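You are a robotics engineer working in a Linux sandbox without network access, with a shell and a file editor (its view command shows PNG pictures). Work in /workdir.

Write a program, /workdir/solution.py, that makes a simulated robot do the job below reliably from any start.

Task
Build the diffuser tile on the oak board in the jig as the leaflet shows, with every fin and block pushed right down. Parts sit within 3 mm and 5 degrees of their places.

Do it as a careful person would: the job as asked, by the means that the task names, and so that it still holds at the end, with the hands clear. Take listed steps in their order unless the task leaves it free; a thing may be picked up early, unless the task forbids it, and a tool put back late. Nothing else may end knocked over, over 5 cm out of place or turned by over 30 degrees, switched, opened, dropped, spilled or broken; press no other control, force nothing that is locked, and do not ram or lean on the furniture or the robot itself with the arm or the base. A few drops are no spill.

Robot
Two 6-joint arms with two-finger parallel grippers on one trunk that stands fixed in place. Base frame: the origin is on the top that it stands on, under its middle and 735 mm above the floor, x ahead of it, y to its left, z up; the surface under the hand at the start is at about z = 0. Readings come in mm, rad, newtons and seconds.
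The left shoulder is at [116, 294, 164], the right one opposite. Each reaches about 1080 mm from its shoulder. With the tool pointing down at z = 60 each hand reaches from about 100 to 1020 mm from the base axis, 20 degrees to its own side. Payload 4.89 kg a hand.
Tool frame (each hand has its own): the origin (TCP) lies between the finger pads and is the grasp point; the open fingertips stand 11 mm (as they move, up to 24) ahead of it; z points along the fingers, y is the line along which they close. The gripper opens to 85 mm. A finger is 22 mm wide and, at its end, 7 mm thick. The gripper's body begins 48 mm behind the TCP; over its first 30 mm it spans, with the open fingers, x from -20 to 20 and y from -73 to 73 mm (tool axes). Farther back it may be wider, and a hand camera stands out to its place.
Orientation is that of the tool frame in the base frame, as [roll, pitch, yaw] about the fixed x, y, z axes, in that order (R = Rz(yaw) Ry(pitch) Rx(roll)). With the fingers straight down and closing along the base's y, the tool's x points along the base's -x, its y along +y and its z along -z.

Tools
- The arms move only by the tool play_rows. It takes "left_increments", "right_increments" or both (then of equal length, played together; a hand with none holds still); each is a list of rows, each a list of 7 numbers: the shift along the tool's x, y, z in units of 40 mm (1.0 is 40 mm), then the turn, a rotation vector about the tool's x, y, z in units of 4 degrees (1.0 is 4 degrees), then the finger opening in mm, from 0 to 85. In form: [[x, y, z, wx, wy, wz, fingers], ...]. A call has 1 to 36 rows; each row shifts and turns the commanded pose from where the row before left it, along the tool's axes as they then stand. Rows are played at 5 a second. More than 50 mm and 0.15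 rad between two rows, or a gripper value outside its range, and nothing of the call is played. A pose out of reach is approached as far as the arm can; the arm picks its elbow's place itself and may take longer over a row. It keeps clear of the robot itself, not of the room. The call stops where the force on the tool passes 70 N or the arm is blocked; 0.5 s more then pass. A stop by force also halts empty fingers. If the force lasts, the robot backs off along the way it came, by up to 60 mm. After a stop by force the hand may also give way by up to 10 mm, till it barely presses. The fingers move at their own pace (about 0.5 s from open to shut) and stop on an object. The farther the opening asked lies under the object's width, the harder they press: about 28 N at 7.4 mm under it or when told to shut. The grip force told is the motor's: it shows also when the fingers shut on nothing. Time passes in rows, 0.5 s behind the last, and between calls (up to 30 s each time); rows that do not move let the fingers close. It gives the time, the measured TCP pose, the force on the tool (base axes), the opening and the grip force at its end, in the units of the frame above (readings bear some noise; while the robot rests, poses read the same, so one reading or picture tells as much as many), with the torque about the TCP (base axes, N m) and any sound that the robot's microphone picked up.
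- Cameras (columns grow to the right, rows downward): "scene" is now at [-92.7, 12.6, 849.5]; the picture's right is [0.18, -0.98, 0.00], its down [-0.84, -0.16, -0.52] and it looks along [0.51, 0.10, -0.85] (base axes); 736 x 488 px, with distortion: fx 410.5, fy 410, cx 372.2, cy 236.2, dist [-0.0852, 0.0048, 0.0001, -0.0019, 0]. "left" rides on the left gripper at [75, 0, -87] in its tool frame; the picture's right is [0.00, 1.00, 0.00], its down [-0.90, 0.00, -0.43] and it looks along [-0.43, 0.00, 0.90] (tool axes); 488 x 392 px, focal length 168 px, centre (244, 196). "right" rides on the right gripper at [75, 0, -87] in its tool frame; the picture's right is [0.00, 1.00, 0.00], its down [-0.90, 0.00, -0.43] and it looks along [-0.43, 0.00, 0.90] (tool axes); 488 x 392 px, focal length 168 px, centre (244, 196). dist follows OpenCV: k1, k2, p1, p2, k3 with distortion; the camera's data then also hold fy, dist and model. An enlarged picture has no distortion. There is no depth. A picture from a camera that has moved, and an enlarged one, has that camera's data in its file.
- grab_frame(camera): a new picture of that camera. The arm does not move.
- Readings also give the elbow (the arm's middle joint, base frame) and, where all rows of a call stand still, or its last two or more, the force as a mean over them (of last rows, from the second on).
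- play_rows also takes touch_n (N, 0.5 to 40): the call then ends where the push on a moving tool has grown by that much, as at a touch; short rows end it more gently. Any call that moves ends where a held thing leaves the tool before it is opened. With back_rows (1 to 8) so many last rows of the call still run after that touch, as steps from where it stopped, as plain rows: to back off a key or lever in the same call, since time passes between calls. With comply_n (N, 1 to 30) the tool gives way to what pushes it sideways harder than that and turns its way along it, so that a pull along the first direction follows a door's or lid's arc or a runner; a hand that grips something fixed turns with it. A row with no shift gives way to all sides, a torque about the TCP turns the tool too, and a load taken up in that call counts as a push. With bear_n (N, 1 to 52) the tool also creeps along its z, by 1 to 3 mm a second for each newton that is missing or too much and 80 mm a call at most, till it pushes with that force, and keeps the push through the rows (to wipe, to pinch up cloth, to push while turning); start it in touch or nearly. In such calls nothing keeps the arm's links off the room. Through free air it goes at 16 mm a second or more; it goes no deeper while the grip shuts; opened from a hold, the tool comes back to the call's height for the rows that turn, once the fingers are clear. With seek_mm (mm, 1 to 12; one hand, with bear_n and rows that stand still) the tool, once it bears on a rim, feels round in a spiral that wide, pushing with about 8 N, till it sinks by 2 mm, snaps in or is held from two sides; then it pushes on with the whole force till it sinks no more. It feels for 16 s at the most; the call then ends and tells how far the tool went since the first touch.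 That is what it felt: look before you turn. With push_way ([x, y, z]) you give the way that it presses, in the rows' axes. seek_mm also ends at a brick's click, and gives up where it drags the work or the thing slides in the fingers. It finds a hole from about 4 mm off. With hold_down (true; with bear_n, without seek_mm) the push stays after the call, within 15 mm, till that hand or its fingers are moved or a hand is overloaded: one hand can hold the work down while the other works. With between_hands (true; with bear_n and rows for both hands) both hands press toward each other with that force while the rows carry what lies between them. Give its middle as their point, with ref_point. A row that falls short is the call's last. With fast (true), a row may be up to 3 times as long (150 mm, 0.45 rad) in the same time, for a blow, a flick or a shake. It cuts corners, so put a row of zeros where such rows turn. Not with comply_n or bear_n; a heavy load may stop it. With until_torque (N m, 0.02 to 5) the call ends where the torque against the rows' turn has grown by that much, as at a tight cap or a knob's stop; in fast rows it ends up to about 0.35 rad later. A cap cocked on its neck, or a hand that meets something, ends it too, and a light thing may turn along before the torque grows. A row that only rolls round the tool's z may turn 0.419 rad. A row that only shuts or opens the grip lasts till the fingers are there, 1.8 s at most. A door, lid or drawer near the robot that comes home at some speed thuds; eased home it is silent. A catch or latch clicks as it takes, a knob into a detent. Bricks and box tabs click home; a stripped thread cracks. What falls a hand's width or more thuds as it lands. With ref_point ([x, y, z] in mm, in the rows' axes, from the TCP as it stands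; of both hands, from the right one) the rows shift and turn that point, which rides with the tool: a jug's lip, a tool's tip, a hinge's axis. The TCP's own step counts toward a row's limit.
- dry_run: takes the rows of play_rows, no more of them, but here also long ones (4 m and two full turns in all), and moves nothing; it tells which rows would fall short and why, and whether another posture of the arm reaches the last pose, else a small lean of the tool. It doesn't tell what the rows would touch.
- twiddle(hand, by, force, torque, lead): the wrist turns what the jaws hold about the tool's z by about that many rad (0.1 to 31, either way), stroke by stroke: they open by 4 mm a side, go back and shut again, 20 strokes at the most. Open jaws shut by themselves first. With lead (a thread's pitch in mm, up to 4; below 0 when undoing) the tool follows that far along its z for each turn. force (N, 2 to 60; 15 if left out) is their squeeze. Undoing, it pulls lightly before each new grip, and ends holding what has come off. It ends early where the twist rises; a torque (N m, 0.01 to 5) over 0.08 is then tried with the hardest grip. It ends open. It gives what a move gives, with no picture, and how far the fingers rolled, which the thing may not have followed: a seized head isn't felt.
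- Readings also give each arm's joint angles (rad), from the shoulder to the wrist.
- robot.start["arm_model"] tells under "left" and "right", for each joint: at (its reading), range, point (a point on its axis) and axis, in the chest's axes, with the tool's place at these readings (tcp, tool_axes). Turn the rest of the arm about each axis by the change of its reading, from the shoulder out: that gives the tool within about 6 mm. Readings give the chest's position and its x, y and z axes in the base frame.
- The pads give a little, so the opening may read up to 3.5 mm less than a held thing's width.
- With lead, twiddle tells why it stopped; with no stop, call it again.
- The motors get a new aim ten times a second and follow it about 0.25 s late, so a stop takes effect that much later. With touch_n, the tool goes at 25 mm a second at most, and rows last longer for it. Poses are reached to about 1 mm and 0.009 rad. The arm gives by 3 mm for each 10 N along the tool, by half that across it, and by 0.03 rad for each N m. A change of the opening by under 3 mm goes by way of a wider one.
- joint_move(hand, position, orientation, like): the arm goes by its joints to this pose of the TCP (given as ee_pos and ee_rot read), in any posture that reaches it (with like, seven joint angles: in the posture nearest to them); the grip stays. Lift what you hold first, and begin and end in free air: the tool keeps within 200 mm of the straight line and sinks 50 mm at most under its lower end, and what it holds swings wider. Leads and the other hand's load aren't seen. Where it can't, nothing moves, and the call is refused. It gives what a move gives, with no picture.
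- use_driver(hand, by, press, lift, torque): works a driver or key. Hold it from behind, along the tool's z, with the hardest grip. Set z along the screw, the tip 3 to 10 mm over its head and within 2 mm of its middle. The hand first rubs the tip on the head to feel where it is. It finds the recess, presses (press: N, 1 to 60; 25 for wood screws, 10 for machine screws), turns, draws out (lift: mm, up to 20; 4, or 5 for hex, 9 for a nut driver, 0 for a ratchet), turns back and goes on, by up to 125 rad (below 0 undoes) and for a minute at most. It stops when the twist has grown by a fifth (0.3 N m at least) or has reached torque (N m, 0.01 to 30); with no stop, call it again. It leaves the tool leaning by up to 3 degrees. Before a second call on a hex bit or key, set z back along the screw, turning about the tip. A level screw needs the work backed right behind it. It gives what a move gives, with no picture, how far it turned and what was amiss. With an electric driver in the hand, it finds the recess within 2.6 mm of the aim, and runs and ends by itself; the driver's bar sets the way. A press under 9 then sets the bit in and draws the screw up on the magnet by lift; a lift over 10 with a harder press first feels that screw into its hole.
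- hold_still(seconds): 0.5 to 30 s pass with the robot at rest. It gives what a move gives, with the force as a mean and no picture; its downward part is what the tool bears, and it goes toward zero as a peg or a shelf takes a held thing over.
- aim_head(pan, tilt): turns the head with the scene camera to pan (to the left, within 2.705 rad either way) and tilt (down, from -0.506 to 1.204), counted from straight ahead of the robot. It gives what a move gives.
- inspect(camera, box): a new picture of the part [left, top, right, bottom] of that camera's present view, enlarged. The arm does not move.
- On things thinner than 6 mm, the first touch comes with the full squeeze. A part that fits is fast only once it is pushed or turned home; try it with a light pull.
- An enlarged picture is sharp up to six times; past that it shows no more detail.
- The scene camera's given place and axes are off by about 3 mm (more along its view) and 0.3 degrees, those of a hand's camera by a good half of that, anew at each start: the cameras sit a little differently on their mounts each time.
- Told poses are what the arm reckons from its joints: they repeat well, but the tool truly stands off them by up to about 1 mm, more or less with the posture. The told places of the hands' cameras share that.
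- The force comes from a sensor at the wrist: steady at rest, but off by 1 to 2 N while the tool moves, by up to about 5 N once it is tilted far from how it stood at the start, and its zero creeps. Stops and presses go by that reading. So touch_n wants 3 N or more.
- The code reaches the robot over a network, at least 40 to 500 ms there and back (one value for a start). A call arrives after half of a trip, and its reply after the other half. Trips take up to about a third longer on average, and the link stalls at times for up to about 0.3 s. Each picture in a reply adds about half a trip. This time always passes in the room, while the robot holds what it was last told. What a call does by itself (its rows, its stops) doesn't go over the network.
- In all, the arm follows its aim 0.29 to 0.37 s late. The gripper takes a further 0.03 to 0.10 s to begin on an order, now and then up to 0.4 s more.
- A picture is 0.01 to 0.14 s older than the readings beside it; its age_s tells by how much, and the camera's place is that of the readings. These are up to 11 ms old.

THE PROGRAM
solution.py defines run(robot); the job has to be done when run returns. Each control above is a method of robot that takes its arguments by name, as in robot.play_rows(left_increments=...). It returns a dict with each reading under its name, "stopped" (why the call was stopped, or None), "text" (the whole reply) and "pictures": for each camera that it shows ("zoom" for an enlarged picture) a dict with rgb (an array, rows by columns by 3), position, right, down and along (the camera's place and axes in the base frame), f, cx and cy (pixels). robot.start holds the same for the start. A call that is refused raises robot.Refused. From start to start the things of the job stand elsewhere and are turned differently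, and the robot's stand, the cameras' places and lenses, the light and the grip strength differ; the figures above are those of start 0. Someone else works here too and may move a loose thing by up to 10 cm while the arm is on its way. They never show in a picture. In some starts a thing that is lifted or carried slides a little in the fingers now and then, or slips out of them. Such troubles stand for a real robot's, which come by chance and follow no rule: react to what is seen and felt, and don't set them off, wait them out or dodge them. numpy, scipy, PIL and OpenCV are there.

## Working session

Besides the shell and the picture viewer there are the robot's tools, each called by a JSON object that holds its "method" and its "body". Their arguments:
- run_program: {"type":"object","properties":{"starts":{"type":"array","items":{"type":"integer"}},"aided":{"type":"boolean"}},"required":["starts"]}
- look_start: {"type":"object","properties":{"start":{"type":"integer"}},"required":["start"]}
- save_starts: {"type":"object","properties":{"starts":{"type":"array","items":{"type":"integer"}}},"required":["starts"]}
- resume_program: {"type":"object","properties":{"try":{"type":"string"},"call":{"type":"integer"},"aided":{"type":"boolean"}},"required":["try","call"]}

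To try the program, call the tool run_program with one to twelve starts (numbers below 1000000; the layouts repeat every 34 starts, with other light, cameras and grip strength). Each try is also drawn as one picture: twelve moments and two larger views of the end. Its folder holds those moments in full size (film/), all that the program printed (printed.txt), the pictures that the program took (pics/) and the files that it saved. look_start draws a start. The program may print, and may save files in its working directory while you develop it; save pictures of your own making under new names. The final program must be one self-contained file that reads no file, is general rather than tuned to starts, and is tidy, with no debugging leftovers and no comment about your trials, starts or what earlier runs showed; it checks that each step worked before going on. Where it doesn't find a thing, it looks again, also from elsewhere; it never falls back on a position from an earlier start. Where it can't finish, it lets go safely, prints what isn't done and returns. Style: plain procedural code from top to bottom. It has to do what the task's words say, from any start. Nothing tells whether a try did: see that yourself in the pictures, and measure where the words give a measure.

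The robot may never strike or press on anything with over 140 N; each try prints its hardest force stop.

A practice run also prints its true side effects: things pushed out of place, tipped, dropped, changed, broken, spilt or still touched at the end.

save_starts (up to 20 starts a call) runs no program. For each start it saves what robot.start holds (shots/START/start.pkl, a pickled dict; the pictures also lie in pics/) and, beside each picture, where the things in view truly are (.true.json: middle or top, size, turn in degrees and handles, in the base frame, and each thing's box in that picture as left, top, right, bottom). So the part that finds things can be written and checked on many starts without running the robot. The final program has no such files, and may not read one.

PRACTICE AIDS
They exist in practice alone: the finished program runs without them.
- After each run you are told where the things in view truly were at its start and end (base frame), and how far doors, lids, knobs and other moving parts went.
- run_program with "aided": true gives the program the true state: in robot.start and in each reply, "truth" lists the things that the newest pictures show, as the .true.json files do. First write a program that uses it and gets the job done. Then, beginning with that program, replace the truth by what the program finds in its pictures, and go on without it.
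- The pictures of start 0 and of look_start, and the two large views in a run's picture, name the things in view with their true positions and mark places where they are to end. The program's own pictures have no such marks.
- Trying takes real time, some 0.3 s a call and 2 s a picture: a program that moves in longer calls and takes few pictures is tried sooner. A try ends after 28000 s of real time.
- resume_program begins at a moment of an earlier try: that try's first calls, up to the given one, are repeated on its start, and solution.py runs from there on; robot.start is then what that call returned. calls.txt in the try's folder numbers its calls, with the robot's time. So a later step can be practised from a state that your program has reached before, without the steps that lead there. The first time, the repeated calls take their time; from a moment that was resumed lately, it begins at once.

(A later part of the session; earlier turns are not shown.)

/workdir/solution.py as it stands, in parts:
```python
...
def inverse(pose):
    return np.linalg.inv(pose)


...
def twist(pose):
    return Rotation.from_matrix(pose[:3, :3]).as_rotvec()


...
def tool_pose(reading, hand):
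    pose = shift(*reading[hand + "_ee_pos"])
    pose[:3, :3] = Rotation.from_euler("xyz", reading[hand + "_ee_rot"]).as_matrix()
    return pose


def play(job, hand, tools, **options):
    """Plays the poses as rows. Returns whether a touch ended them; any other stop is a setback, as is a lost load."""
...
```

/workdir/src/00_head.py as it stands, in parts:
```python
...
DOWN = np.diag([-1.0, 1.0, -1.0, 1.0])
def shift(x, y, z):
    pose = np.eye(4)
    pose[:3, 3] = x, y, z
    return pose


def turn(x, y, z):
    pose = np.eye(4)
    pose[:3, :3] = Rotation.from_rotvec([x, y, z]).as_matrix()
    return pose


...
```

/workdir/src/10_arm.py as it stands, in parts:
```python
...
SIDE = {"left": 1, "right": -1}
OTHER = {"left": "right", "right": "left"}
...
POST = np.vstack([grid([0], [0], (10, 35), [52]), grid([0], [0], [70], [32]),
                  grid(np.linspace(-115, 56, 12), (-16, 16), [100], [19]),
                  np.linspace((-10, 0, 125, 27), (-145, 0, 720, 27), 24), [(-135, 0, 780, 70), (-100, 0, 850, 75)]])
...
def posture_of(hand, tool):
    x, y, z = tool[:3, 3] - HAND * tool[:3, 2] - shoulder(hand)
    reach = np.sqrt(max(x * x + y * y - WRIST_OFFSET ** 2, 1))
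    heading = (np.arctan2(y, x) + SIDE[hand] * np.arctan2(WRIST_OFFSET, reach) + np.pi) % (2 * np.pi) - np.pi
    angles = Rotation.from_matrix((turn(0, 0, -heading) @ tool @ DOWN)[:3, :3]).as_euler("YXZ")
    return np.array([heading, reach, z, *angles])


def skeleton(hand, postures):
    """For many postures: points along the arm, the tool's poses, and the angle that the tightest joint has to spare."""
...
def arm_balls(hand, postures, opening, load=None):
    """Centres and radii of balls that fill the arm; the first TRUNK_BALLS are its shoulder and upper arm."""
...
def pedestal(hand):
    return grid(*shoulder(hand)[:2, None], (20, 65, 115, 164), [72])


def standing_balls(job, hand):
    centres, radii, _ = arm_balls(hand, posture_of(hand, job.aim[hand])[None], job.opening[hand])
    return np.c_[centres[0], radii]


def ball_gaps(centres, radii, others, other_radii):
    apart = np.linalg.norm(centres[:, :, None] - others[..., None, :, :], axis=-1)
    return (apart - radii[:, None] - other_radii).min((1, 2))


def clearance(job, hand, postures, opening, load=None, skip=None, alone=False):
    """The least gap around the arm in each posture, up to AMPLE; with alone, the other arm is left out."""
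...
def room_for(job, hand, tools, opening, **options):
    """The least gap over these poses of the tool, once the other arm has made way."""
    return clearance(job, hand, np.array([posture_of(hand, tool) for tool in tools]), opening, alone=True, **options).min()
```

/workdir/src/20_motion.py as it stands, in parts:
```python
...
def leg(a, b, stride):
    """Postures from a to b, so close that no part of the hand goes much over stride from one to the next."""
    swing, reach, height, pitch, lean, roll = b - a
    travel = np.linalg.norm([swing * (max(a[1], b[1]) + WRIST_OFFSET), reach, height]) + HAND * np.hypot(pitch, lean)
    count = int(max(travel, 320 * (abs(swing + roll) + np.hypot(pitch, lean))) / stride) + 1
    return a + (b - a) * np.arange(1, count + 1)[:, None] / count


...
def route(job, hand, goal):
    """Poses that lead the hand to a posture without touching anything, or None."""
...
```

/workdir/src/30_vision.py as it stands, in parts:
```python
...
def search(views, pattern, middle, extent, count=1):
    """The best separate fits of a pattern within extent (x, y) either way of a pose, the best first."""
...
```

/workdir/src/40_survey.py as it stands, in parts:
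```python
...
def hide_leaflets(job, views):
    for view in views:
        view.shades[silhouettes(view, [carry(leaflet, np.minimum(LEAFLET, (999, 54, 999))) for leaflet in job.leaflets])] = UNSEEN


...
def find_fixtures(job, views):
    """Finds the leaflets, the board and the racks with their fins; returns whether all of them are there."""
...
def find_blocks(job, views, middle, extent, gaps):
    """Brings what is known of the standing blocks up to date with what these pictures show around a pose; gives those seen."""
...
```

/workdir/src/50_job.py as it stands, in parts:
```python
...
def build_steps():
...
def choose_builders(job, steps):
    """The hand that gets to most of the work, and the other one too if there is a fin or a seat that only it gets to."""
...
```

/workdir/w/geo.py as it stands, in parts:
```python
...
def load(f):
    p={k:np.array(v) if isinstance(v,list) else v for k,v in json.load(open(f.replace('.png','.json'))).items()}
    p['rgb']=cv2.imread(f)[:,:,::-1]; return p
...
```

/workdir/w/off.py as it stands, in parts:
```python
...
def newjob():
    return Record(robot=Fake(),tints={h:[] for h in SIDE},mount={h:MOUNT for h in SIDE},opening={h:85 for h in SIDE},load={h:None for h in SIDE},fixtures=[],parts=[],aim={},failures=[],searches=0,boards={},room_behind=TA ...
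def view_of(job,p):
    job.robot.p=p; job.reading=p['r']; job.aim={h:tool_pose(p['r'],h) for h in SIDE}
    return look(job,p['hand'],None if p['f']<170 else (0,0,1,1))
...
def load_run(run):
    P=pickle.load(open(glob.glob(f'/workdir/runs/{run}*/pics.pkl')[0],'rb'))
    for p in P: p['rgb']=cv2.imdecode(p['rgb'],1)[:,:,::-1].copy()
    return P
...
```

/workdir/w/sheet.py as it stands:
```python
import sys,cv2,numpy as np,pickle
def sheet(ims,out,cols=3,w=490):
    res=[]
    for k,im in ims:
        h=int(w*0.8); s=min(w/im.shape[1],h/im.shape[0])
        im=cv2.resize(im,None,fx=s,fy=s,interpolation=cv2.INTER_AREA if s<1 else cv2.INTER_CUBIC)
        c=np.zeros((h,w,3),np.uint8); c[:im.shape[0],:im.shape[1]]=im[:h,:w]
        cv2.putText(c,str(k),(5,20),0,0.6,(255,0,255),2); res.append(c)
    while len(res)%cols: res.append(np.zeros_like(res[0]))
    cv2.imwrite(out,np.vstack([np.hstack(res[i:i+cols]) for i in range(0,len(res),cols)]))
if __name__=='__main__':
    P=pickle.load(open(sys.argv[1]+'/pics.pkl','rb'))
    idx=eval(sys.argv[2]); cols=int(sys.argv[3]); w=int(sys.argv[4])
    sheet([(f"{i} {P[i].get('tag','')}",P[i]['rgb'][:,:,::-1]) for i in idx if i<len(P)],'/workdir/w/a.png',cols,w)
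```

```bash
cd /workdir; cat src/50_job.py
```

```text
# ---------------------------------------------------------------- choosing a grasp
# A stance is the box that a part fills when one of its faces is down: its pose, its size, and the part's pose in it.

HOVER = 80
UPRIGHT, ON_ITS_SIDE = [(0, 0, 0)], [(np.pi / 2, 0, 0), (-np.pi / 2, 0, 0), (0, np.pi / 2, 0)]
PITCHES = np.radians([0, 15, -15, 30, -30, 45, -45, 53, -53, 60, -60, 67, -67])
SKEWS = np.radians([0, 8, -8, 16, -16, 24, -24])


def stands_well(part):
    return part.pose[2, 2] > 0.999 and part.pose[2, 3] < RACK_FLOOR + 1 and part.misses < 2


def lies_flat(part):
    return part.kind in FINS and abs(part.pose[2, 1]) > 0.9999 and middle_of(part)[2] < 4


def stances(part, tips):
    size = np.array(SIZE[part.kind])
    alike = [turn(0, 0, k * np.pi) for k in range(2)]
    if part.kind in BLOCKS:
        alike = [flip @ turn(0, 0, k * np.pi / 2) for flip in (np.eye(4), shift(0, 0, size[2]) @ turn(np.pi, 0, 0)) for k in range(4)]
    for tip, same in itertools.product(tips, alike):
        extent = np.abs(turn(*tip)[:3, :3] @ size).round()
        lie = shift(0, 0, extent[2] / 2) @ turn(*tip) @ shift(0, 0, -size[2] / 2)
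        if extent[2] < 100:
            yield part.pose @ same @ inverse(lie), extent, lie


def grip_on(size, pitch=0, offset=0):
    """The tool's pose in the frame of a box that it holds by the top, closing along the box's y."""
    _, width, height = size
    depth = 2 if height < 10 else 20 if width < 10 else 15
    return shift(offset, 0, height - depth) @ turn(0, pitch, 0) @ DOWN @ shift(0, 0, -fingertip(width))


def backed(tool, by):
    """The pose moved as nearly upward as it can be without moving along the line on which the fingers close."""
    way = np.array([0, 0, 1]) - tool[2, 1] * tool[:3, 1]
    return shift(*by * way / np.linalg.norm(way)) @ tool


def grasp_plans(job, hand, part, tips=UPRIGHT, varied=False):
    """The ways in which a hand can take a part, each with what it costs; varied ones may be slanting or off its middle."""
    plans, now = [], posture_of(hand, job.aim[hand])
    pitches, skews = (PITCHES, SKEWS) if varied and part.kind in BLOCKS and tips is UPRIGHT else ([0], [0])
    offsets = (0, PITCH, -PITCH) if varied and part.kind in FINS else [0]
    for (frame, size, lie), pitch, skew, offset in itertools.product(stances(part, tips), pitches, skews, offsets):
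        grip = grip_on(size, pitch, offset)
        tool = shift(*frame[:3, 3]) @ turn(0, 0, skew) @ shift(*-frame[:3, 3]) @ frame @ grip
        if tool[2, 2] < -0.3 and abs(tool[2, 1]) < 0.82:
            cost = (60 * max(abs(pitch), np.arccos(min(-tool[2, 2], 1))) + 200 * abs(skew)
                    + 60 * (bool(offset) != (size[2] < 10)))
            plans.append(Record(hand=hand, part=part, size=size, grip=grip, pose=inverse(grip) @ lie, tool=tool, cost=cost,
                                spares=(30, 22) if any(skews) else (22, 14 if size[1] < 10 else 10)))
    for _, group in itertools.groupby(sorted(plans, key=lambda plan: plan.size[1]), key=lambda plan: plan.size[1]):
        group = list(group)
        postures = np.array([[posture_of(hand, backed(plan.tool, rise)) for rise in (0, HOVER / 2, HOVER)] for plan in group])
        openings = np.minimum(group[0].size[1] + np.array(group[0].spares), 85)
        gaps = [clearance(job, hand, postures.reshape(-1, 6), opening, skip=part, alone=True).reshape(-1, 3) for opening in openings]
        for plan, ends, wide, narrow in zip(group, postures, *gaps):
            plan.opening, gap = (openings[0], wide) if wide.min() > 3 else (openings[1], narrow)
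            plan.gap, plan.headroom = gap.min(), gap[2]
            failures = sum(failed == hand and np.abs(tool - plan.tool).max() < 8 and tool[:3, 0] @ plan.tool[:3, 0] > 0.9
                           for failed, tool in job.failures)
            plan.cost += (0.1 * distance(plan.tool, job.aim[hand]) + 6 * abs(ends[0, 5] - now[5]) + 15 * (wide.min() <= 3)
                          - 3 * min(plan.gap, 8) - min(plan.headroom, 25) + 100 * failures)
    return sorted((plan for plan in plans if plan.gap > 1), key=lambda plan: plan.cost)


def onward_plans(job, part):
    """The grasps with which the work goes on from where a part rests on the table."""
    if part.pose[2, 2] > 0.9:
        return [plan for hand in job.builders for plan in grasp_plans(job, hand, part)]
    return [plan for hand in SIDE for plan in grasp_plans(job, hand, part, ON_ITS_SIDE if part.kind in FINS else UPRIGHT, True)]


def room_around(job, part, points):
    """How far each point is from the nearest thing other than the part."""
    things = without(job.fixtures + job.parts, part)
    return np.min([(carry(inverse(thing.pose), points) @ WAYS.T - (thing.corners @ WAYS.T).max(0)).max(-1) for thing in things], 0)


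def resting_place(job, hold):
    """The tool's pose that puts a held part on a free spot from which the work can go on; or None."""
    hand, part = hold.hand, hold.part
    places = carry(job.board, grid(np.arange(-480, 481, 30), np.arange(-330, 121, 30), [0]))
    places = places[(shades_at(job.views, places[:, None] + ring(70, 70, 0, 3)) == TABLE).any(0).all(1)]
    places = places[np.min([np.linalg.norm((places - shoulder(side))[:, :2], axis=1) for side in SIDE], 0) > 280]
    room = np.minimum(room_around(job, part, places + (0, 0, 10)), 80 if part.kind in BLOCKS else 110)
    cost = np.linalg.norm(places - (0.7 * job.board + 0.3 * part.pose)[:3, 3], axis=1) - 10 * room
    before = part.pose
    for k in [k for k in np.argsort(cost) if room[k] > 40][:80]:
        tools = [spot(*places[k, :2], 0, yaw_of(job.aim[hand]) + np.pi + turned * np.pi / 6) @ hold.grip
                 for turned in sorted(range(-5, 7), key=abs)]
        low, near, high = (clearance(job, hand, np.array([posture_of(hand, raised(tool, rise)) for tool in tools]),
                                     hold.size[1] + 16, hold if rise else None, part, True) for rise in (0, 15, HOVER))
        for tool in itertools.compress(tools, (low > 2) & (near > 11) & (high > 20)):
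            part.pose = tool @ hold.pose
            onward = onward_plans(job, part)
            part.pose = before
            if any(plan.headroom > 25 for plan in onward):
                return tool
    return None


def choose_grasp(job, parts):
    """A straight grasp by a building hand if there is one, else any that can bring a part to a better place."""
    plans = [plan for part in filter(stands_well, parts) for hand in job.builders for plan in grasp_plans(job, hand, part)]
    if plans:
        return Record(**vars(min(plans, key=lambda plan: plan.cost)), rest=None)
    for tips in (UPRIGHT, ON_ITS_SIDE):
        plans = [plan for part in parts for hand in SIDE for plan in grasp_plans(job, hand, part, tips, True)]
        for plan in sorted(plans, key=lambda plan: plan.cost)[:8]:
            plan.rest = resting_place(job, plan)
            if plan.rest is not None:
                return plan
    return None


# ---------------------------------------------------------------- handling parts

def look_closely(job, plan):
    """Looks at a standing part from above it, and brings its place and those of the blocks around it up to date."""
    hand, part, count = plan.hand, plan.part, len(job.parts)
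    job.opening[hand] = max(plan.opening, 40)
    go(job, hand, backed(plan.tool, HOVER), [plan.tool])
    _, below, ahead = carry(inverse(job.aim[hand] @ MOUNT), part.pose[:3, 3])
    view = look(job, hand, np.add(CLOSE_WINDOW, np.array([0, 1, 0, 1]) * (50 if below > 0.1 * ahead else 0)).tolist())
    hide_leaflets(job, [view])
    if part.kind in FINS:
        pose = find_fin(view, part.kind, plan.tool @ plan.pose)
        part.pose, seen = (part.pose, []) if pose is None else (pose, [part])
    else:
        seen = find_blocks(job, [view], part.pose, (132, 132), (1.5, 4))
        seen = [other for other in seen if other.kind == part.kind and distance(other.pose, part.pose) < 25]
    for other in seen:
        other.seen_from = job.aim[hand]
    if not seen and len(without(job.parts, part)) < count:
        part.lost, part.misses = True, part.misses + 1
        job.parts = without(job.parts, part) + [part]
    else:
        job.failures.pop()


def just_seen(job, plan):
    """Whether the hand stands over the part, and has not moved since it saw it."""
    step = inverse(job.aim[plan.hand]) @ backed(plan.tool, HOVER)
    return plan.part.seen_from is job.aim[plan.hand] and np.abs(step[:3, 3]).max() < 25 and step[0, 0] > 0.85


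def grasp(job, plan):
    """Goes down over a part, shuts the fingers on it and lifts it."""
    hand, part, tool = plan.hand, plan.part, plan.tool
    part.seen_from, part.lost = None, not stands_well(part)
    job.opening[hand] = plan.opening
    settle(job, hand, backed(tool, HOVER - 12))
    if plan.size[2] < 10:
        straight(job, hand, backed(tool, 12), 5, touch_n=8)
        if straight(job, hand, backed(tool, -12), 1.5, touch_n=4):
            straight(job, hand, backed(job.aim[hand], fingertip(plan.size[1]) - fingertip(plan.opening) + 0.5))
        tool = job.aim[hand]
    elif straight(job, hand, tool, 5, touch_n=8):
        raise Setback("the fingers met something on the way down")
    elif np.abs(tool_pose(job.reading, hand) - tool)[:3, 3].max() > 3:
        raise Setback(f"the arm does not get down to the {part.kind} part")
    set_fingers(job, hand, 0)
    if abs(job.reading[hand + "_width"] - plan.size[1] + 0.75) > 3:
        part.lost = True
        raise Setback(f"the fingers did not close on the {part.kind} part")
    job.failures.pop()
    part.pose, plan.pose = plan.tool @ plan.pose, inverse(tool) @ plan.tool @ plan.pose
    job.load[hand], plan.tool = plan, tool
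    play(job, hand, [backed(tool, rise) for rise in (4, 12, 24, 40, 60, HOVER)])


def let_go(job, hand, spare):
    load, job.load[hand] = job.load[hand], None
    load.part.pose = job.aim[hand] @ load.pose
    set_fingers(job, hand, min(load.size[1] + spare, 85))


def set_down(job, hand, rest):
    """Lowers what the hand holds till it touches, and lets go of it."""
    load = job.load[hand]
    go(job, hand, raised(rest, HOVER), [rest])
    straight(job, hand, raised(rest, 20), 5, touch_n=5)
    if job.aim[hand][2, 3] < rest[2, 3] + 21:
        straight(job, hand, raised(rest, -10), 3, touch_n=5)
    landed = raised(job.aim[hand], rest[2, 3] - job.aim[hand][2, 3]) @ load.pose
    early = job.aim[hand][2, 3] > rest[2, 3] + 14
    let_go(job, hand, 16)
    load.part.pose, load.part.misses = landed, 0
    load.part.pose = levelled(load.part)
    load.part.lost = early or not stands_well(load.part)
    straight(job, hand, raised(rest, HOVER), 20)


def hand_over(job, giver):
    """Passes a fin that is held across its width to the other hand, which takes it by its top."""
    taker, load = OTHER[giver], job.load[giver]
    size, options = np.array(SIZE[load.part.kind]), []
    for x, yaw, facing, half_turns in grid((520, 440, 600), (0, 0.25, -0.25, 0.5, -0.5), (0, 1), (0, 1)):
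        fin = spot(x, 0, 340, yaw) @ turn(SIDE[giver] * np.pi / 4, 0, 0) @ turn(0, 0, facing * np.pi)
        giving, taking = fin @ inverse(load.pose), fin @ turn(0, 0, half_turns * np.pi) @ grip_on(size)
        if giving[2, 2] < 0:
            gap = min(room_for(job, hand, [tool, tool @ shift(0, 0, -100)], 62, skip=load.part)
                      for hand, tool in ((giver, giving), (taker, taking)))
            options.append((abs(posture_of(taker, taking)[5]) + abs(yaw) - min(gap, 35), giving, taking))
    _, giving, taking = min(options, key=lambda option: option[0])
    go(job, giver, giving)
    load.part.pose, job.opening[taker] = giving @ load.pose, 28
    travel(job, taker, taking @ shift(0, 0, -100))
    if not straight(job, taker, taking, 5, touch_n=8):
        set_fingers(job, taker, 0)
    if abs(job.reading[taker + "_width"] - size[1]) > 3:
        set_fingers(job, taker, 28)
        straight(job, taker, taking @ shift(0, 0, -100))
        raise Setback("the other hand did not get hold of the fin")
    let_go(job, giver, 22)
    job.load[taker] = Record(hand=taker, part=load.part, size=size, grip=grip_on(size), pose=inverse(grip_on(size)), tool=None)
    straight(job, giver, giving @ shift(0, 0, -100))


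def drag(job, part):
    """Slides a part that the fingers cannot get round toward more room, with the fingertips on its top."""
    frame, size, _ = max(stances(part, UPRIGHT + ON_ITS_SIDE), key=lambda stance: stance[0][2, 2])
    top, rim = carry(frame, size * (0, 0, 1)), carry(frame, ring(size[0], size[1], size[2], 5))
    part.drags, part.lost = part.drags + 1, True
    moves = [np.array([np.cos(a), np.sin(a), 0]) for a in np.arange(16) * np.pi / 8]
    move = 45 * max(moves, key=lambda move: np.minimum(room_around(job, part, rim + move * np.c_[[10, 25, 45]][:, None]), 25).sum())
    opening = 60 if part.kind in FINS else 14
    tools = [spot(*top, yaw_of(frame) + k * np.pi / 2) @ DOWN @ shift(0, 0, -fingertip(opening)) for k in (1, 3)]
    gap, hand, tool = max(((room_for(job, hand, [raised(tool, 4), shift(*move) @ raised(tool, 4), raised(tool, HOVER)], opening,
                                     skip=part), hand, tool) for hand in SIDE for tool in tools), key=lambda option: option[0])
    if gap > 1:
        job.opening[hand] = opening
        go(job, hand, raised(tool, HOVER), [tool])
        if straight(job, hand, raised(tool, -8), 4, touch_n=4):
            straight(job, hand, shift(*move) @ job.aim[hand], 4, bear_n=7)
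            part.pose = shift(*move) @ part.pose
        straight(job, hand, raised(job.aim[hand], HOVER), 15)


def free_hands(job):
    """After a setback: lifts both hands, and puts what one still holds on the table or back where it came from."""
    for hand in SIDE:
        if not job.load[hand] and job.opening[hand] == 0:
            set_fingers(job, hand, min(job.reading[hand + "_width"] + 14, 85))
        if job.aim[hand][2, 3] < 149:
            straight(job, hand, raised(job.aim[hand], 150 - job.aim[hand][2, 3]), 15)
    for load in filter(None, list(job.load.values())):
        rests = [rest for rest in (resting_place(job, load), load.tool) if rest is not None]
        if not rests:
            raise Setback("there is no room to put the part down")
        set_down(job, load.hand, rests[0])
        load.part.lost = True


# ---------------------------------------------------------------- building

def push(job, hand, goal, force):
    """Goes down to a pose, and on after each touch for as long as that gains ground; gives what is left to go."""
    for _ in range(5):
        before = job.aim[hand][2, 3]
        if not straight(job, hand, raised(job.aim[hand], goal[2, 3] - before), 3, touch_n=force):
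            break
        if before - job.aim[hand][2, 3] < 0.6 or job.aim[hand][2, 3] - goal[2, 3] < 3.5:
            break
    return tool_pose(job.reading, hand)[2, 3] - goal[2, 3]


def press(job, hand, top, force):
    """Shuts the fingers and presses with their tips on a point; gives how far above it they came to rest."""
    point = spot(*top[:3, 3], yaw_of(job.aim[hand]) + np.pi) @ DOWN @ shift(0, 0, -fingertip(0))
    above = raised(point, job.aim[hand][2, 3] - point[2, 3])
    job.opening[hand] = 0
    play(job, hand, [between(job.aim[hand], above, k / 4) for k in range(1, 5)])
    return push(job, hand, raised(point, -3), force) - 3


def seat_tools(job, hand, step):
    """The poses of the tool that holds the step's part in its seat, the handiest first; those without room are left out."""
    options = []
    for half_turns in (0, 1):
        tool = job.boards.get(hand, job.board) @ step.seat @ turn(0, 0, half_turns * np.pi) @ grip_on(SIZE[step.kind])
        low = raised(tool, max(LATTICE_TOP + 24 - tool[2, 3], 0) + 12)
        gap = room_for(job, hand, [low, raised(low, HOVER)], 0, skip=job.load[hand] and job.load[hand].part)
        swing = abs(posture_of(hand, low)[5] - posture_of(hand, job.aim[hand])[5])
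        if gap > 2:
            options.append((4 * swing - 2 * min(gap, 12), tool))
    return [tool for _, tool in sorted(options, key=lambda option: option[0])]


def go_over_seat(job, hand, step):
    """Takes the hand to a height over the seat at which its part clears the tile; gives the tool's pose in the seat."""
    tools = seat_tools(job, hand, step)
    if not tools:
        raise Setback("the seat is out of reach")
    go(job, hand, raised(tools[0], 100 - step.seat[2, 3]), [raised(tools[0], 60 - step.seat[2, 3])])
    return tools[0]


def insert(job, hand, step):
    """Sets the held part into its seat, feeling for the way in if it stands on the rim, and lets go of it."""
    home = go_over_seat(job, hand, step)
    rim = (BOARD_TOP if step.kind == "birch" else LATTICE_TOP) - step.seat[2, 3]
    tips = home[2, 3] - fingertip(SIZE[step.kind][1]) - job.boards[hand][2, 3]
    end = max(LATTICE_TOP + 1.5 - tips, -2) if step.kind in BLOCKS else -2
    caught = {"birch": 3.5, "walnut": 16}.get(step.kind, rim - 5)
    settle(job, hand, raised(home, rim + 16))
    above = push(job, hand, raised(home, end), 12) + end
    if above > caught:
        play(job, hand, [job.aim[hand]] * 3, bear_n=12, seek_mm=4)
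        above = job.aim[hand][2, 3] - home[2, 3]
    if above > (rim + 10 if step.kind == "birch" else caught):
        raise Setback(f"the {step.name} does not go in")
    let_go(job, hand, 18 if step.kind in FINS else 10)


def press_home(job, hand, step, part):
    """Presses the part right down with the fingertips, and checks by their height that it is."""
    part.lost, part.presses = True, part.presses + 1
    top = job.boards[hand] @ step.seat @ shift(0, 0, SIZE[step.kind][2])
    straight(job, hand, raised(job.aim[hand], max(top[2, 3] + 34 - job.aim[hand][2, 3], 26)), 15)
    for force in (12, 25, 38):
        proud = press(job, hand, top, force)
        if not 1.2 < proud < 20:
            break
    straight(job, hand, raised(job.aim[hand], 130 - job.aim[hand][2, 3]))
    if abs(proud) > 1.8:
        raise Setback(f"the {step.name} is not right down")


def in_seat(job, part, step):
    """Whether a part that was let go or fell stands in the step's seat, and wants pressing rather than taking out."""
    off = inverse(job.board @ step.seat) @ part.pose
    return (part.kind == step.kind and (part.presses == 0 or part.kind == "walnut") and np.linalg.norm(off[:2, 3]) < 6
            and off[2, 3] < 25 and off[2, 2] > 0.97 and (part.kind in BLOCKS or abs(off[0, 0]) > 0.99))


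def work_toward(job, step):
    """Does the next thing that the step needs; gives the part once it is right down in its seat."""
    for part in [part for part in job.parts if part.lost]:
        locate(job, part)
    astray = [part for part in job.parts if not stands_well(part)]
    for part in astray:
        if in_seat(job, part, step):
            job.opening[job.builders[0]] = 0
            go_over_seat(job, job.builders[0], step)
            press_home(job, job.builders[0], step, part)
            return part
    plan = choose_grasp(job, astray)
    stuck = [part for part in astray if part.drags < 3]
    if plan is None and stuck:
        return drag(job, stuck[0])
    plan = plan or choose_grasp(job, [part for part in job.parts if part.kind == step.kind])
    if plan is None:
        return look_for(job, step.kind)
    hand, part, flat = plan.hand, plan.part, lies_flat(plan.part)
    job.failures.append((hand, plan.tool))  # counts against this grasp until it has worked
    if not stands_well(part):
        job.opening[hand] = plan.opening
        go(job, hand, backed(plan.tool, HOVER), [plan.tool])
    elif not just_seen(job, plan):
        return look_closely(job, plan)
    for other in astray:
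        other.lost = other.lost or distance(other.pose, part.pose) < 130
    grasp(job, plan)
    if plan.rest is None:
        insert(job, hand, step)
        press_home(job, hand, step, part)
        return part
    if flat and plan.grip[0, 3]:
        hand_over(job, hand)
        hand, plan.rest = OTHER[hand], resting_place(job, job.load[OTHER[hand]])
    if plan.rest is None:
        raise Setback("there is no room to stand the fin")
    return set_down(job, hand, plan.rest)


def do_step(job, step):
    job.builders = [hand for hand in job.boards if seat_tools(job, hand, step)] or list(job.boards)
    setbacks, tidy = 0, True
    for _ in range(60):
        try:
            if not tidy:
                free_hands(job)
            tidy, part = True, work_toward(job, step)
        except Setback as setback:
            print(f"{step.name}: {setback}")
            setbacks, tidy, part = setbacks + 1, False, None
        if part:
            job.parts = without(job.parts, part)
            job.fixtures.append(new_part(step.kind, job.board @ step.seat))
            return
        if setbacks > 10:
            break
    raise Setback(f"gave up on the {step.name}")


def build_steps():
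    steps = [Record(kind="birch", name=f"birch fin {k + 1}", seat=shift(0, -y, BOARD_TOP - GROOVE_DEPTH)) for k, y in enumerate(LANES)]
    steps += [Record(kind="walnut", name=f"walnut fin {k + 1}", seat=spot(x, 0, BOARD_TOP, np.pi / 2)) for k, x in enumerate(LANES)]
    for (row, kinds), y in zip(ROWS.items(), (PITCH, 0, -PITCH)):
        steps += [Record(kind=kind, name=f"{kind} block of the {row} row",
                         seat=spot((kinds.index(kind) - 1) * PITCH, y, BOARD_TOP, np.pi / 2)) for kind in BLOCKS]
    return steps


def choose_builders(job, steps):
    """The hand that gets to most of the work, and the other one too if there is a fin or a seat that only it gets to."""
    seats = {hand: np.array([bool(seat_tools(job, hand, step)) for step in steps]) for hand in SIDE}
    parts = {hand: np.array([bool(grasp_plans(job, hand, part)) for part in job.parts]) for hand in SIDE}
    fins = np.array([part.kind in FINS for part in job.parts])
    first = max(SIDE, key=lambda hand: 10 * seats[hand].sum() + parts[hand] @ (1 + 2 * fins)
                - np.linalg.norm(job.board[:3, 3] - shoulder(hand)) / 1000)
    second = OTHER[first]
    return [second, first] if (seats[second] > seats[first]).any() or (parts[second] > parts[first])[fins].any() else [first]


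def finish(job):
    """Leaves both hands empty and clear of the work."""
    for _ in range(3):
        try:
            free_hands(job)
            for hand in SIDE:
                straight(job, hand, raised(job.aim[hand], max(200 - job.aim[hand][2, 3], 0)))
            return
        except Setback as setback:
            print(f"While clearing the hands: {setback}")


def run(robot):
    job = Record(robot=robot, reading=robot.start, aim={hand: tool_pose(robot.start, hand) for hand in SIDE},
                 opening=dict.fromkeys(SIDE, 85), load=dict.fromkeys(SIDE), mount=dict.fromkeys(SIDE, MOUNT),
                 tints={hand: [] for hand in SIDE}, leaflets=[], fixtures=[], parts=[], failures=[], searches=0,
                 boards={}, room_behind=TABLE_BEHIND)
    steps = build_steps()
    try:
        survey(job)
        for hand in choose_builders(job, steps):
            if not any(calibrate(job, hand, height) for height in (140, 170, 125)):
                raise Setback("the grooves were not made out")
        while steps:
            do_step(job, steps[0])
            steps.pop(0)
        print("The tile is built.")
    except (Setback, robot.Refused) as setback:
        print(f"Stopped: {setback}. Not done: {', '.join(step.name for step in steps)}.")
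    finish(job)
```

```bash
cd /workdir; ls runs | tail -20; cat w/off.py; cat runs/015_start72/log.txt | cut -c1-400; cat runs/015_start72/calls.txt | tail -12 | cut -c1-200
```

```text
013_start68
013_start71
013_start93
013_start95
014_start0
014_start101
014_start68
014_start71
014_start72
014_start78
014_start83
014_start93
015_start0
015_start105
015_start112
015_start114
015_start129
015_start72
015_start83
015_start89
import sys,pickle,glob,time
src=''.join(open(f).read() for f in sorted(glob.glob('/workdir/src/*.py')))
exec(compile(src,'src','exec'))
sys.path.insert(0,'/workdir/w')
from sheet import sheet
np.set_printoptions(precision=1,suppress=True,linewidth=170)
COL=np.array([[0,0,0],[90,90,90],[160,90,40],[255,255,255],[60,130,190],[0,255,255],[160,200,0],[0,0,255],[255,0,255]],np.uint8)
class Fake:
    def grab_frame(s,camera): return {'pictures':{camera:s.p}}
    def inspect(s,camera,box): return {'pictures':{'zoom':s.p}}
def newjob():
    return Record(robot=Fake(),tints={h:[] for h in SIDE},mount={h:MOUNT for h in SIDE},opening={h:85 for h in SIDE},load={h:None for h in SIDE},fixtures=[],parts=[],aim={},failures=[],searches=0,boards={},room_behind=TABLE_BEHIND)
def view_of(job,p):
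    job.robot.p=p; job.reading=p['r']; job.aim={h:tool_pose(p['r'],h) for h in SIDE}
    return look(job,p['hand'],None if p['f']<170 else (0,0,1,1))
def draw(im,v,pts,c):
    for u in project(v,pts): 
        if abs(u).max()<5000: cv2.circle(im,(int(u[0]*8),int(u[1]*8)),8,c,-1,cv2.LINE_AA,3)
def truths(P):
    T={}
    for p in P:
        for t in p.get('truth') or []: T[(t['name'],*np.round(np.array(t['centre'])/8))]=t
    return list(T.values())
def load_run(run):
    P=pickle.load(open(glob.glob(f'/workdir/runs/{run}*/pics.pkl')[0],'rb'))
    for p in P: p['rgb']=cv2.imdecode(p['rgb'],1)[:,:,::-1].copy()
    return P
def view2(p):
    job=newjob(); job.mount[p['hand']]=p['mount']; job.tints[p['hand']]=[p['tint']]*9
    return view_of(job,p)
[ 28   61.0] survey board (326.5,30.5,0.0,-89.8) leaf ['(579.2,242.0,0.0,-76.9)', '(568.4,-298.0,0.0,89.0)'] b(302.9,258.0,6.0,97.0) w(314.1,-120.6,6.0,169.5) y(377.8,407.6,0.0,71.1) y(292.4,423.4,0.0,19.7) y(199.0,-449.0,0.0,23.6) t(301.5,-321.8,0.0,95.9) t(365.6,-396.0,0.0,10.8) t(156.4,-294.4,0.0,1.9) r(301.2,501.2,0.0,25.1) r(375.4,-314.9,0.0,18.6) r(286.4,-395.9,0.0,26.4)
[ 29   75.9] SETBACK in travel no free way [('left', '(231.9,-212.0,434.4,-0.8)', 85.3)]
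20 49.1 s play_rows
21 50.0 s play_rows
22 50.0 s grab_frame
23 54.9 s play_rows
24 55.8 s play_rows
25 55.8 s grab_frame
26 58.5 s play_rows
27 61.0 s play_rows
28 61.1 s grab_frame
29 75.9 s play_rows
30 76.8 s play_rows
31 77.7 s play_rows
```

```bash
cd /workdir; for s in 83 0 114; do echo "== $s"; grep -v " play \|push" runs/015_start$s/log.txt | grep -n "fit_part\|hand_over\|drag\|SETBACK\|RELAY\|set_down\|NOT SEEN" | cut -c1-230; cat runs/015_start$s/printed.txt | head; done
```

```text
== 83
7:[ 72  172.9] fit_part #19 birch score 0.44 mid [801.1 178.8  28.7] yaw 179 tilt 10 TRUE ([801.0, 179.0, 29.0], 178.0, 10)
8:[ 77  191.5] grasp l birch [167.   6.  46.] (801.2,173.9,55.1,178.5) tilt 10 open 28.0 gap 7 w 5.9 RELAY
9:[ 83  206.0] set_down l (578.7,285.0,49.9,-139.7)
29:[192  419.4] fit_part #29 walnut score 0.43 mid [310.1 130.3  26.2] yaw 105 tilt 0 TRUE ([310.0, 131.0, 26.0], -75.0, 0)
43:[264  585.0] grasp r yellow [40. 40. 26.] (197.7,346.5,33.5,-31.3) tilt 0 open 70.0 gap 17 w 39.9 RELAY
44:[269  597.8] set_down r (458.7,284.7,33.5,-18.7)
55:[328  724.7] grasp l yellow [40. 40. 26.] (945.6,51.2,30.5,101.0) tilt 30 open 70.0 gap 12 w 39.9 RELAY
56:[333  737.3] set_down l (753.5,55.1,30.5,121.0)
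61:[363  801.1] fit_part #43 teal score 0.80 mid [95.5 25.1 18. ] yaw 122 tilt 89 TRUE ([97.0, 25.0, 20.0], 123.0, 90)
62:[368  818.9] grasp l teal [40. 40. 46.] (115.8,37.9,35.9,-147.8) tilt 45 open 70.0 gap 18 w 39.9 RELAY
63:[374  835.0] set_down l (383.7,17.3,46.9,170.0)
68:[395  883.6] grasp l red [40. 40. 64.] (1013.4,36.9,64.9,-42.7) tilt 45 open 70.0 gap 47 w 39.9 RELAY
69:[402  898.8] set_down l (747.5,56.0,64.9,-41.8)
birch fin 2: the birch part slipped out of the fingers
walnut fin 4: the walnut part slipped out of the fingers
teal block of the front row: the teal part slipped out of the fingers
The tile is built.
calls 420 pics 47 [416  929.3]
== 0
26:[163  360.0] fit_part #25 walnut score 0.35 mid [280.7 202.2  27.6] yaw 97 tilt 2 TRUE ([280.0, 202.0, 26.0], -83.0, 0)
40:[234  520.3] grasp r yellow [40. 40. 26.] (145.5,300.8,33.5,-27.0) tilt 0 open 70.0 gap 11 w 40.0 RELAY
41:[239  533.5] set_down r (469.8,284.2,33.5,-37.5)
52:[295  655.2] grasp l yellow [40. 40. 26.] (934.5,18.1,32.7,162.6) tilt 15 open 62.0 gap 4 w 40.0 RELAY
53:[300  668.6] set_down l (644.1,286.0,32.7,167.4)
58:[320  712.1] grasp l teal [40. 40. 46.] (139.5,-23.0,53.5,105.2) tilt 0 open 62.0 gap 2 w 40.3 RELAY
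59:[325  724.8] set_down l (290.5,43.7,53.5,107.6)
64:[347  769.3] grasp l red [40. 40. 64.] (904.4,98.7,70.7,120.9) tilt 15 open 70.0 gap 50 w 40.0 RELAY
65:[353  783.5] set_down l (646.8,289.7,70.7,121.5)
walnut fin 4: the walnut part slipped out of the fingers
The tile is built.
calls 372 pics 40 [368  813.1]
== 114
11:[ 87  176.8] fit_part #20 birch score 0.55 mid [573.3  93.5  21.1] yaw 11 tilt 93 TRUE ([573.0, 93.0, 21.0], -169.0, 90)
12:[ 94  197.4] grasp l birch [167.  46.   6.] (618.6,102.9,42.4,10.9) tilt 3 open 68.0 gap 4 w 46.0 RELAY
13:[100  209.6] set_down l (555.3,327.5,25.4,59.7)
14:[107  220.0] fit_part #23 birch score 0.91 mid [532.3 286.8   3.1] yaw 60 tilt 89 TRUE ([532.0, 287.0, 3.0], -120.0, 90)
15:[114  241.6] grasp l birch [167.  46.   6.] (508.8,246.3,22.2,59.9) tilt 0 open 68.0 gap 8 w 46.0 RELAY
16:[123  261.9] hand_over from left true-held [ 0.8 -0.2  0.4] tilt 45 z[338.0, 375.0]
17:[130  281.5] set_down r (471.5,287.2,49.9,151.4)
46:[273  545.3] grasp l yellow [40. 40. 26.] (936.7,137.7,32.7,155.4) tilt 15 open 70.0 gap 15 w 40.3 RELAY
47:[279  556.9] set_down l (735.6,227.5,32.7,163.7)
58:[331  652.6] grasp l yellow [40. 40. 26.] (905.0,-39.4,30.5,117.9) tilt 30 open 70.0 gap 12 w 40.0 RELAY
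59:[336  664.6] set_down l (733.3,233.9,30.5,134.5)
64:[359  710.8] grasp r teal [40. 40. 46.] (97.6,49.0,50.5,-162.8) tilt 30 open 70.0 gap 6 w 40.0 RELAY
65:[366  723.8] set_down r (332.0,261.5,50.5,-161.2)
birch fin 3: the birch part slipped out of the fingers
The tile is built.
calls 403 pics 42 [399  787.7]
```

```bash
cd /workdir; cat > w/t30.py <<'E'
exec(open('/workdir/w/off.py').read())
P=load_run('015_start72')
job=newjob(); views=[view_of(job,p) for p in P]
print(len(P),[ (p['hand'],p['n']) for p in P])
print(find_fixtures(job,views)); hide_leaflets(job,views); job.views=views; find_blocks(job,views,job.board,(780,480),(4,7))
steps=build_steps(); print(choose_builders(job,steps))
for h in SIDE: print(h, job.aim[h][:3,3], np.round(posture_of(h,job.aim[h]),2), clearance(job,h,posture_of(h,job.aim[h])[None],85))
pickle.dump(Record(**{k:v for k,v in vars(job).items() if k not in('robot',)}),open('/workdir/w/j72.pkl','wb'))
E
python w/t30.py; cat runs/015_start72/printed.txt; ls runs/015_start72 runs/015_start72/film
```

```text
11 [('left', 4), ('left', 6), ('left', 8), ('left', 10), ('right', 12), ('right', 14), ('right', 16), ('right', 18), ('left', 22), ('left', 25), ('left', 28)]
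True
['right']
left [ 267.5 -281.8  400.4] [ -1.1 719.1 478.4  -0.   -0.   -2.4] [50.]
right [ 272.5 -464.8  637.9] [ -0.9 171.6 715.9   0.   -0.   -0. ] [50.]
Stopped: no free way. Not done: birch fin 1, birch fin 2, birch fin 3, birch fin 4, walnut fin 1, walnut fin 2, walnut fin 3, walnut fin 4, yellow block of the back row, teal block of the back row, red block of the back row, yellow block of the middle row, teal block of the middle row, red block of the middle row, yellow block of the front row, teal block of the front row, red block of the front row.
calls 31 pics 11 [ 29   75.9]
runs/015_start72:
calls.txt
film
film.png
log.txt
pics
pics.pkl
printed.txt
solution.py
states.pkl

runs/015_start72/film:
00_0s.png
01_10s.png
02_17s.png
03_17s.png
04_26s.png
05_33s.png
06_46s.png
07_55s.png
08_61s.png
09_61s.png
10_76s.png
11_78s.png
```

```bash
cd /workdir; cat > w/t31.py <<'E'
exec(open('/workdir/w/off.py').read())
job=pickle.load(open('/workdir/w/j72.pkl','rb'))
hand='right'; height=140
tools = [job.board @ shift(0, 0, height) @ DOWN @ turn(0, 0, k * np.pi / 4) for k in range(8)]
tools = sorted((tool for tool in tools if room_for(job, hand, [tool], 85) > 10), key=lambda tool: posture_of(hand, tool)[5])
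goal=tools[0]
ends = np.array([posture_of(hand, tool) for tool in (job.aim[hand], goal)])
postures=np.vstack([leg(ends[0], ends[1], 120), ends[1:]])
other='left'
centres, radii, _ = arm_balls(hand, postures, 85)
now = posture_of(other, job.aim[other])
def gap(posture):
    balls, sizes, _ = arm_balls(other, posture[None], 85)
    return min(ball_gaps(centres, radii, balls[0], sizes).min(), 70)
stands = [np.array([now[0] + swing, reach, 716, 0, 0, 0]) for swing in np.arange(-12, 13) / 4 for reach in (170, 280)]
for stand in sorted(stands, key=lambda s: 10 * abs(s[0] - now[0]) + s[1] / 100 - gap(s))[:14]:
    c=clearance(job, other, leg(np.r_[now[0], stand[1:]], stand, 20), 85, alone=True).min()
    t=time.time(); r=route(job,other,stand) if c>5 else None
    print(np.round(stand,2), round(gap(stand)), round(c), r and len(r), round(time.time()-t,1))
E
python w/t31.py
```

```text
[ -1.1 170.  716.    0.    0.    0. ] 70 50 20 0.0
[ -1.1 280.  716.    0.    0.    0. ] 70 50 20 0.0
[ -1.4 170.  716.    0.    0.    0. ] 70 50 29 0.1
[ -0.8 170.  716.    0.    0.    0. ] 70 50 22 0.0
[ -1.4 280.  716.    0.    0.    0. ] 70 28 27 0.5
[ -0.8 280.  716.    0.    0.    0. ] 70 50 22 0.0
[ -1.6 170.  716.    0.    0.    0. ] 70 50 28 0.1
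[ -0.6 170.  716.    0.    0.    0. ] 70 50 24 0.0
[ -1.6 280.  716.    0.    0.    0. ] 70 19 26 0.3
[ -0.6 280.  716.    0.    0.    0. ] 70 50 24 0.0
[ -1.9 170.  716.    0.    0.    0. ] 70 41 31 0.3
[ -0.3 170.  716.    0.    0.    0. ] 70 50 26 0.0
[ -1.9 280.  716.    0.    0.    0. ] 70 19 34 0.4
[ -0.3 280.  716.    0.    0.    0. ] 70 50 26 0.0
```

View /workdir/runs/015_start72/film.png

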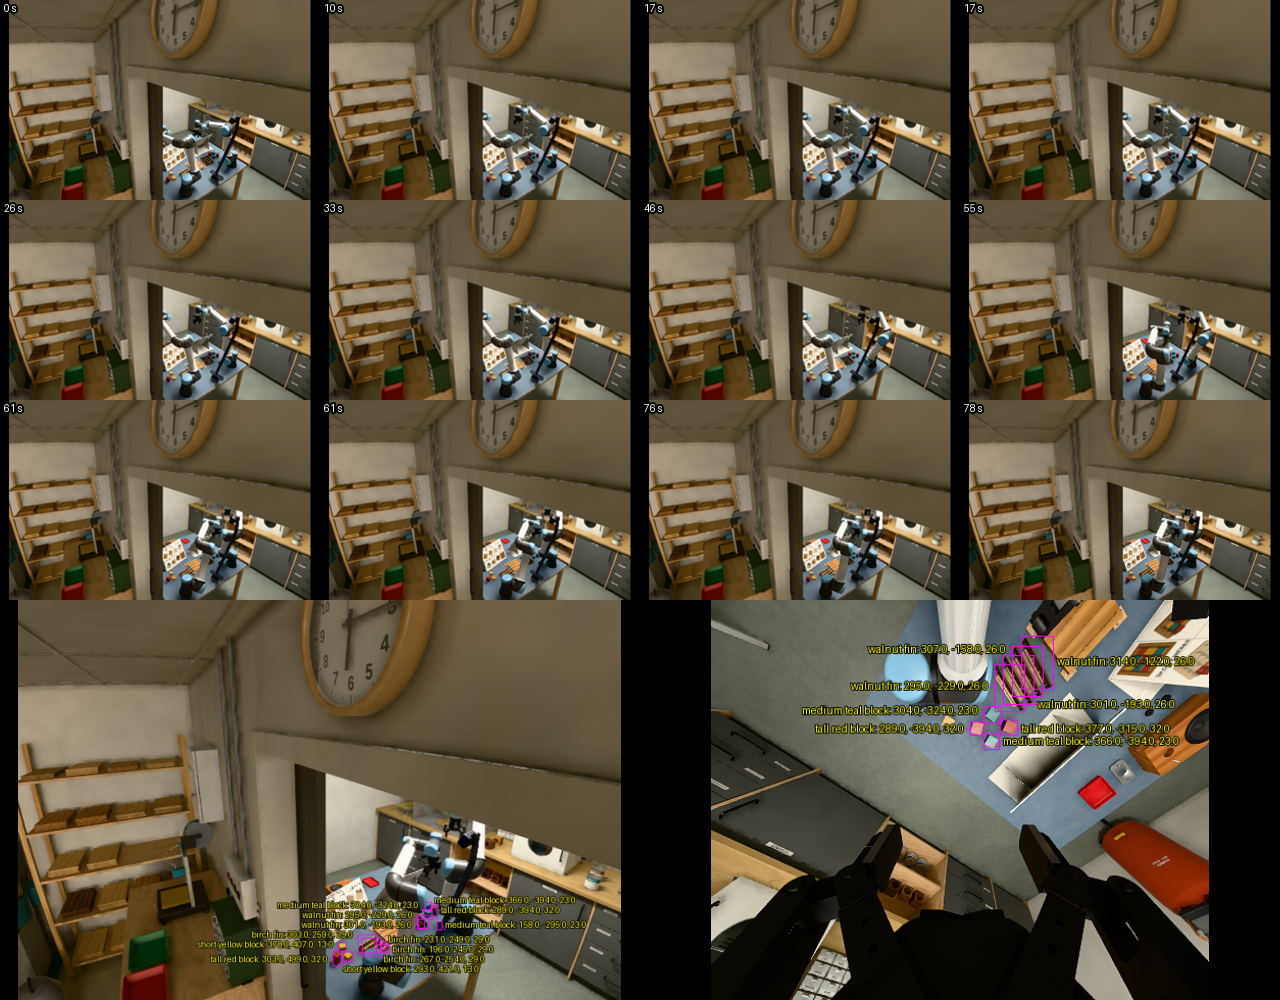

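```bash
cd /workdir; cat w/build.sh; cat > w/mk.py <<'E'
# usage: python w/mk.py snippet.py [state.pkl] : src + dev + snippet (which defines _run(robot)); STATE holds the unpickled state
import sys,glob,base64,zlib
src=''.join(open(f).read() for f in sorted(glob.glob('/workdir/src/*.py')))+open('/workdir/w/dev.py').read()
if len(sys.argv)>2:
    src+="\nimport base64\nSTATE=pickle.loads(zlib.decompress(base64.b64decode('%s')))\n"%base64.b64encode(zlib.compress(open(sys.argv[2],'rb').read(),9)).decode()
src+='\n'+open(sys.argv[1]).read()
open('/workdir/solution.py','w').write(src); print(len(src))
E
python - <<'E'
import pickle
j=pickle.load(open('/workdir/w/j72.pkl','rb')); j.views=[]; j.reading=None
pickle.dump(j,open('/workdir/w/st.pkl','wb'))
E
cat > w/sn.py <<'E'
def _run(robot):
    job=STATE; job.robot=robot; job.reading=robot.start; job.aim={h:tool_pose(robot.start,h) for h in SIDE}
    now=posture_of('left',job.aim['left']); print(now)
    tools=route(job,'left',np.array([now[0],170,716,0,0,0]))
    print([np.round(posture_of('left',t),2).tolist() for t in tools[::3]])
    batch=[job.aim['left'],*tools]
    steps = [inverse(a) @ b for a, b in zip(batch, batch[1:])]
    rows = [np.r_[step[:3, 3] / 40, np.degrees(twist(step)) / 4, 85].tolist() for step in steps]
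    print(robot.dry_run(left_increments=rows)['text'])
    play(job,'left',tools); print(job.reading['text'])
E
python w/mk.py w/sn.py w/st.pkl
```

```text
cd /workdir; cat src/*.py > solution.py; if [ "$1" = dev ]; then cat w/dev.py >> solution.py; fi; python3 -c "import solution" && wc -l solution.py
83716
```

{"method": "resume_program", "body": {"try": "015_start72", "call": 28, "aided": true}}

```text
start 72: the program ran to its end; ended at 63 s after 2 calls; force stops 0; side effects: none; picture: runs/016_start72/film.png
truly, at the start (base frame, mm): walnut fin middle [314.0, -122.0, 26.0], turned -10.0 degrees; walnut fin middle [307.0, -158.0, 26.0], turned -10.0 degrees; birch fin middle [267.0, 254.0, 29.0], turned -82.0 degrees; walnut fin middle [301.0, -193.0, 26.0], turned -10.0 degrees; birch fin middle [303.0, 259.0, 29.0], turned -82.0 degrees; walnut fin middle [295.0, -229.0, 26.0], turned -10.0 degrees; medium teal block middle [304.0, -324.0, 23.0], turned -83.0 degrees; short yellow block middle [293.0, 421.0, 13.0], turned -74.0 degrees; tall red block middle [289.0, -394.0, 32.0], turned -62.0 degrees; short yellow block middle [378.0, 407.0, 13.0], turned -105.0 degrees; tall red block middle [377.0, -315.0, 32.0], turned -71.0 degrees; medium teal block middle [366.0, -394.0, 23.0], turned -79.0 degrees; tall red block middle [303.0, 499.0, 32.0], turned 20.0 degrees; medium teal block middle [158.0, -295.0, 23.0], turned -103.0 degrees; leaflet middle [566.0, -300.0, 133.0], turned 90.0 degrees; leaflet middle [580.0, 245.0, 133.0], turned -77.0 degrees
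truly, at the end (base frame, mm): birch fin middle [196.0, 245.0, 29.0], turned -82.0 degrees; walnut fin middle [314.0, -122.0, 26.0], turned -10.0 degrees; birch fin middle [231.0, 249.0, 29.0], turned -82.0 degrees; walnut fin middle [307.0, -158.0, 26.0], turned -10.0 degrees; birch fin middle [267.0, 254.0, 29.0], turned -82.0 degrees; walnut fin middle [301.0, -193.0, 26.0], turned -10.0 degrees; birch fin middle [303.0, 259.0, 29.0], turned -82.0 degrees; walnut fin middle [295.0, -229.0, 26.0], turned -10.0 degrees; medium teal block middle [304.0, -324.0, 23.0], turned -83.0 degrees; short yellow block middle [293.0, 421.0, 13.0], turned -74.0 degrees; tall red block middle [289.0, -394.0, 32.0], turned -62.0 degrees; short yellow block middle [378.0, 407.0, 13.0], turned -105.0 degrees; tall red block middle [377.0, -315.0, 32.0], turned -71.0 degrees; medium teal block middle [366.0, -394.0, 23.0], turned -79.0 degrees; tall red block middle [303.0, 499.0, 32.0], turned 20.0 degrees; medium teal block middle [158.0, -295.0, 23.0], turned -103.0 degrees
[ -1.1 719.  478.2  -0.   -0.   -2.4]
[[-1.1, 690.15, 490.72, -0.0, -0.0, -2.27], [-1.1, 603.46, 528.26, -0.0, -0.0, -1.9], [-1.1, 516.77, 565.81, -0.0, -0.0, -1.52], [-1.1, 430.08, 603.36, -0.0, -0.0, -1.14], [-1.1, 343.38, 640.91, -0.0, -0.0, -0.76], [-1.1, 256.69, 678.45, -0.0, -0.0, -0.38], [-1.1, 170.0, 716.0, 0.0, 0.0, 0.0]]
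left hand would fall short: row 3, 4, 5, 6, 7 (row 3: the arm would meet the other arm; short by 10.0 mm and 0.035 rad; another posture of the arm reaches the last pose)
time: 62.6
left_ee_pos: [232.4, -212.7, 433.0]
left_ee_rot: [3.14, -0.005, -0.021]
left_ft_force: [0.0, -0.2, 0.1]
left_ft_torque: [0.04, -0.02, -0.02]
left_width: 85.3
left_finger_force: 0.0
left_joint angles: [1.1, 0.407, 0.0, 0.85, 1.262, 1.574, -2.063]
left_elbow: [130.0, 267.0, 554.0]
left hand out of reach, approached as far as the arm can: row 3 (row 3: the arm would meet the other arm; short by 10.0 mm and 0.035 rad)
right_ee_pos: [272.3, -465.4, 638.1]
right_ee_rot: [-3.138, 0.0, 2.267]
right_ft_force: [0.4, 0.0, 0.6]
right_ft_torque: [-0.01, 0.06, -0.01]
right_width: 85.3
right_finger_force: 0.2
right_joint angles: [-0.871, -0.372, 0.0, 0.986, 0.614, 1.574, 0.005]
right_elbow: [-34.1, -297.0, 560.1]
left joints allow a turn about the tool's z of: [0.0, 0.0]
chest position: [0.1, -0.0, 164.0]
chest axes: [[1.0, 0.0, 0.0], [0.0, 1.0, 0.0], [0.0, 0.0, 1.0]]
calls 2 pics 0
```

```bash
cd /workdir; cat > w/sn.py <<'E'
import re
def _run(robot):
    job=STATE; job.robot=robot; job.reading=robot.start; job.aim={h:tool_pose(robot.start,h) for h in SIDE}
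    rng=np.random.default_rng(1)
    def probe(hand,goal):
        now=posture_of(hand,job.aim[hand]); ps=now+(goal-now)*np.arange(1,37)[:,None]/36
        tools=list(skeleton(hand,ps)[1]); batch=[job.aim[hand],*tools]
        steps = [inverse(a) @ b for a, b in zip(batch, batch[1:])]
        rows = [np.r_[step[:3, 3] / 40, np.degrees(twist(step)) / 4, 85].tolist() for step in steps]
        t=robot.dry_run(**{hand+'_increments':rows})['text']
        c,r,_=arm_balls(hand,ps,85); o=np.vstack([standing_balls(job,OTHER[hand]),pedestal(OTHER[hand]),POST])
        g=np.linalg.norm(c[:,:,None]-o[:,:3],axis=-1)-r[:,None]-o[:,3]
        m=re.search(r'\(row (\d+): ([^;]*);',t)
        k=int(m.group(1))-1 if m else int(g.min((1,2)).argmin())
        i,j=np.unravel_index(g[k].argmin(),g[k].shape)
        print(hand, m.group(2)[-22:] if m else 'ok', k, 'gap %.0f..%.0f'%(g[max(k-1,0)].min(),g[k].min()), 'balls',i,j)
    now=posture_of('left',job.aim['left'])
    for k in range(22):
        probe('left',now+np.array([rng.uniform(-.5,.1),rng.uniform(-200,60),rng.uniform(-280,200),0,0,rng.uniform(0,3)]))
    now=posture_of('right',job.aim['right'])
    for k in range(12):
        probe('right',now+np.array([rng.uniform(0.3,1.3),rng.uniform(0,200),rng.uniform(-380,0),0,0,rng.uniform(-2,2)]))
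    print(len(standing_balls(job,'right')))
E
python w/mk.py w/sn.py w/st.pkl
```

```text
84571
```

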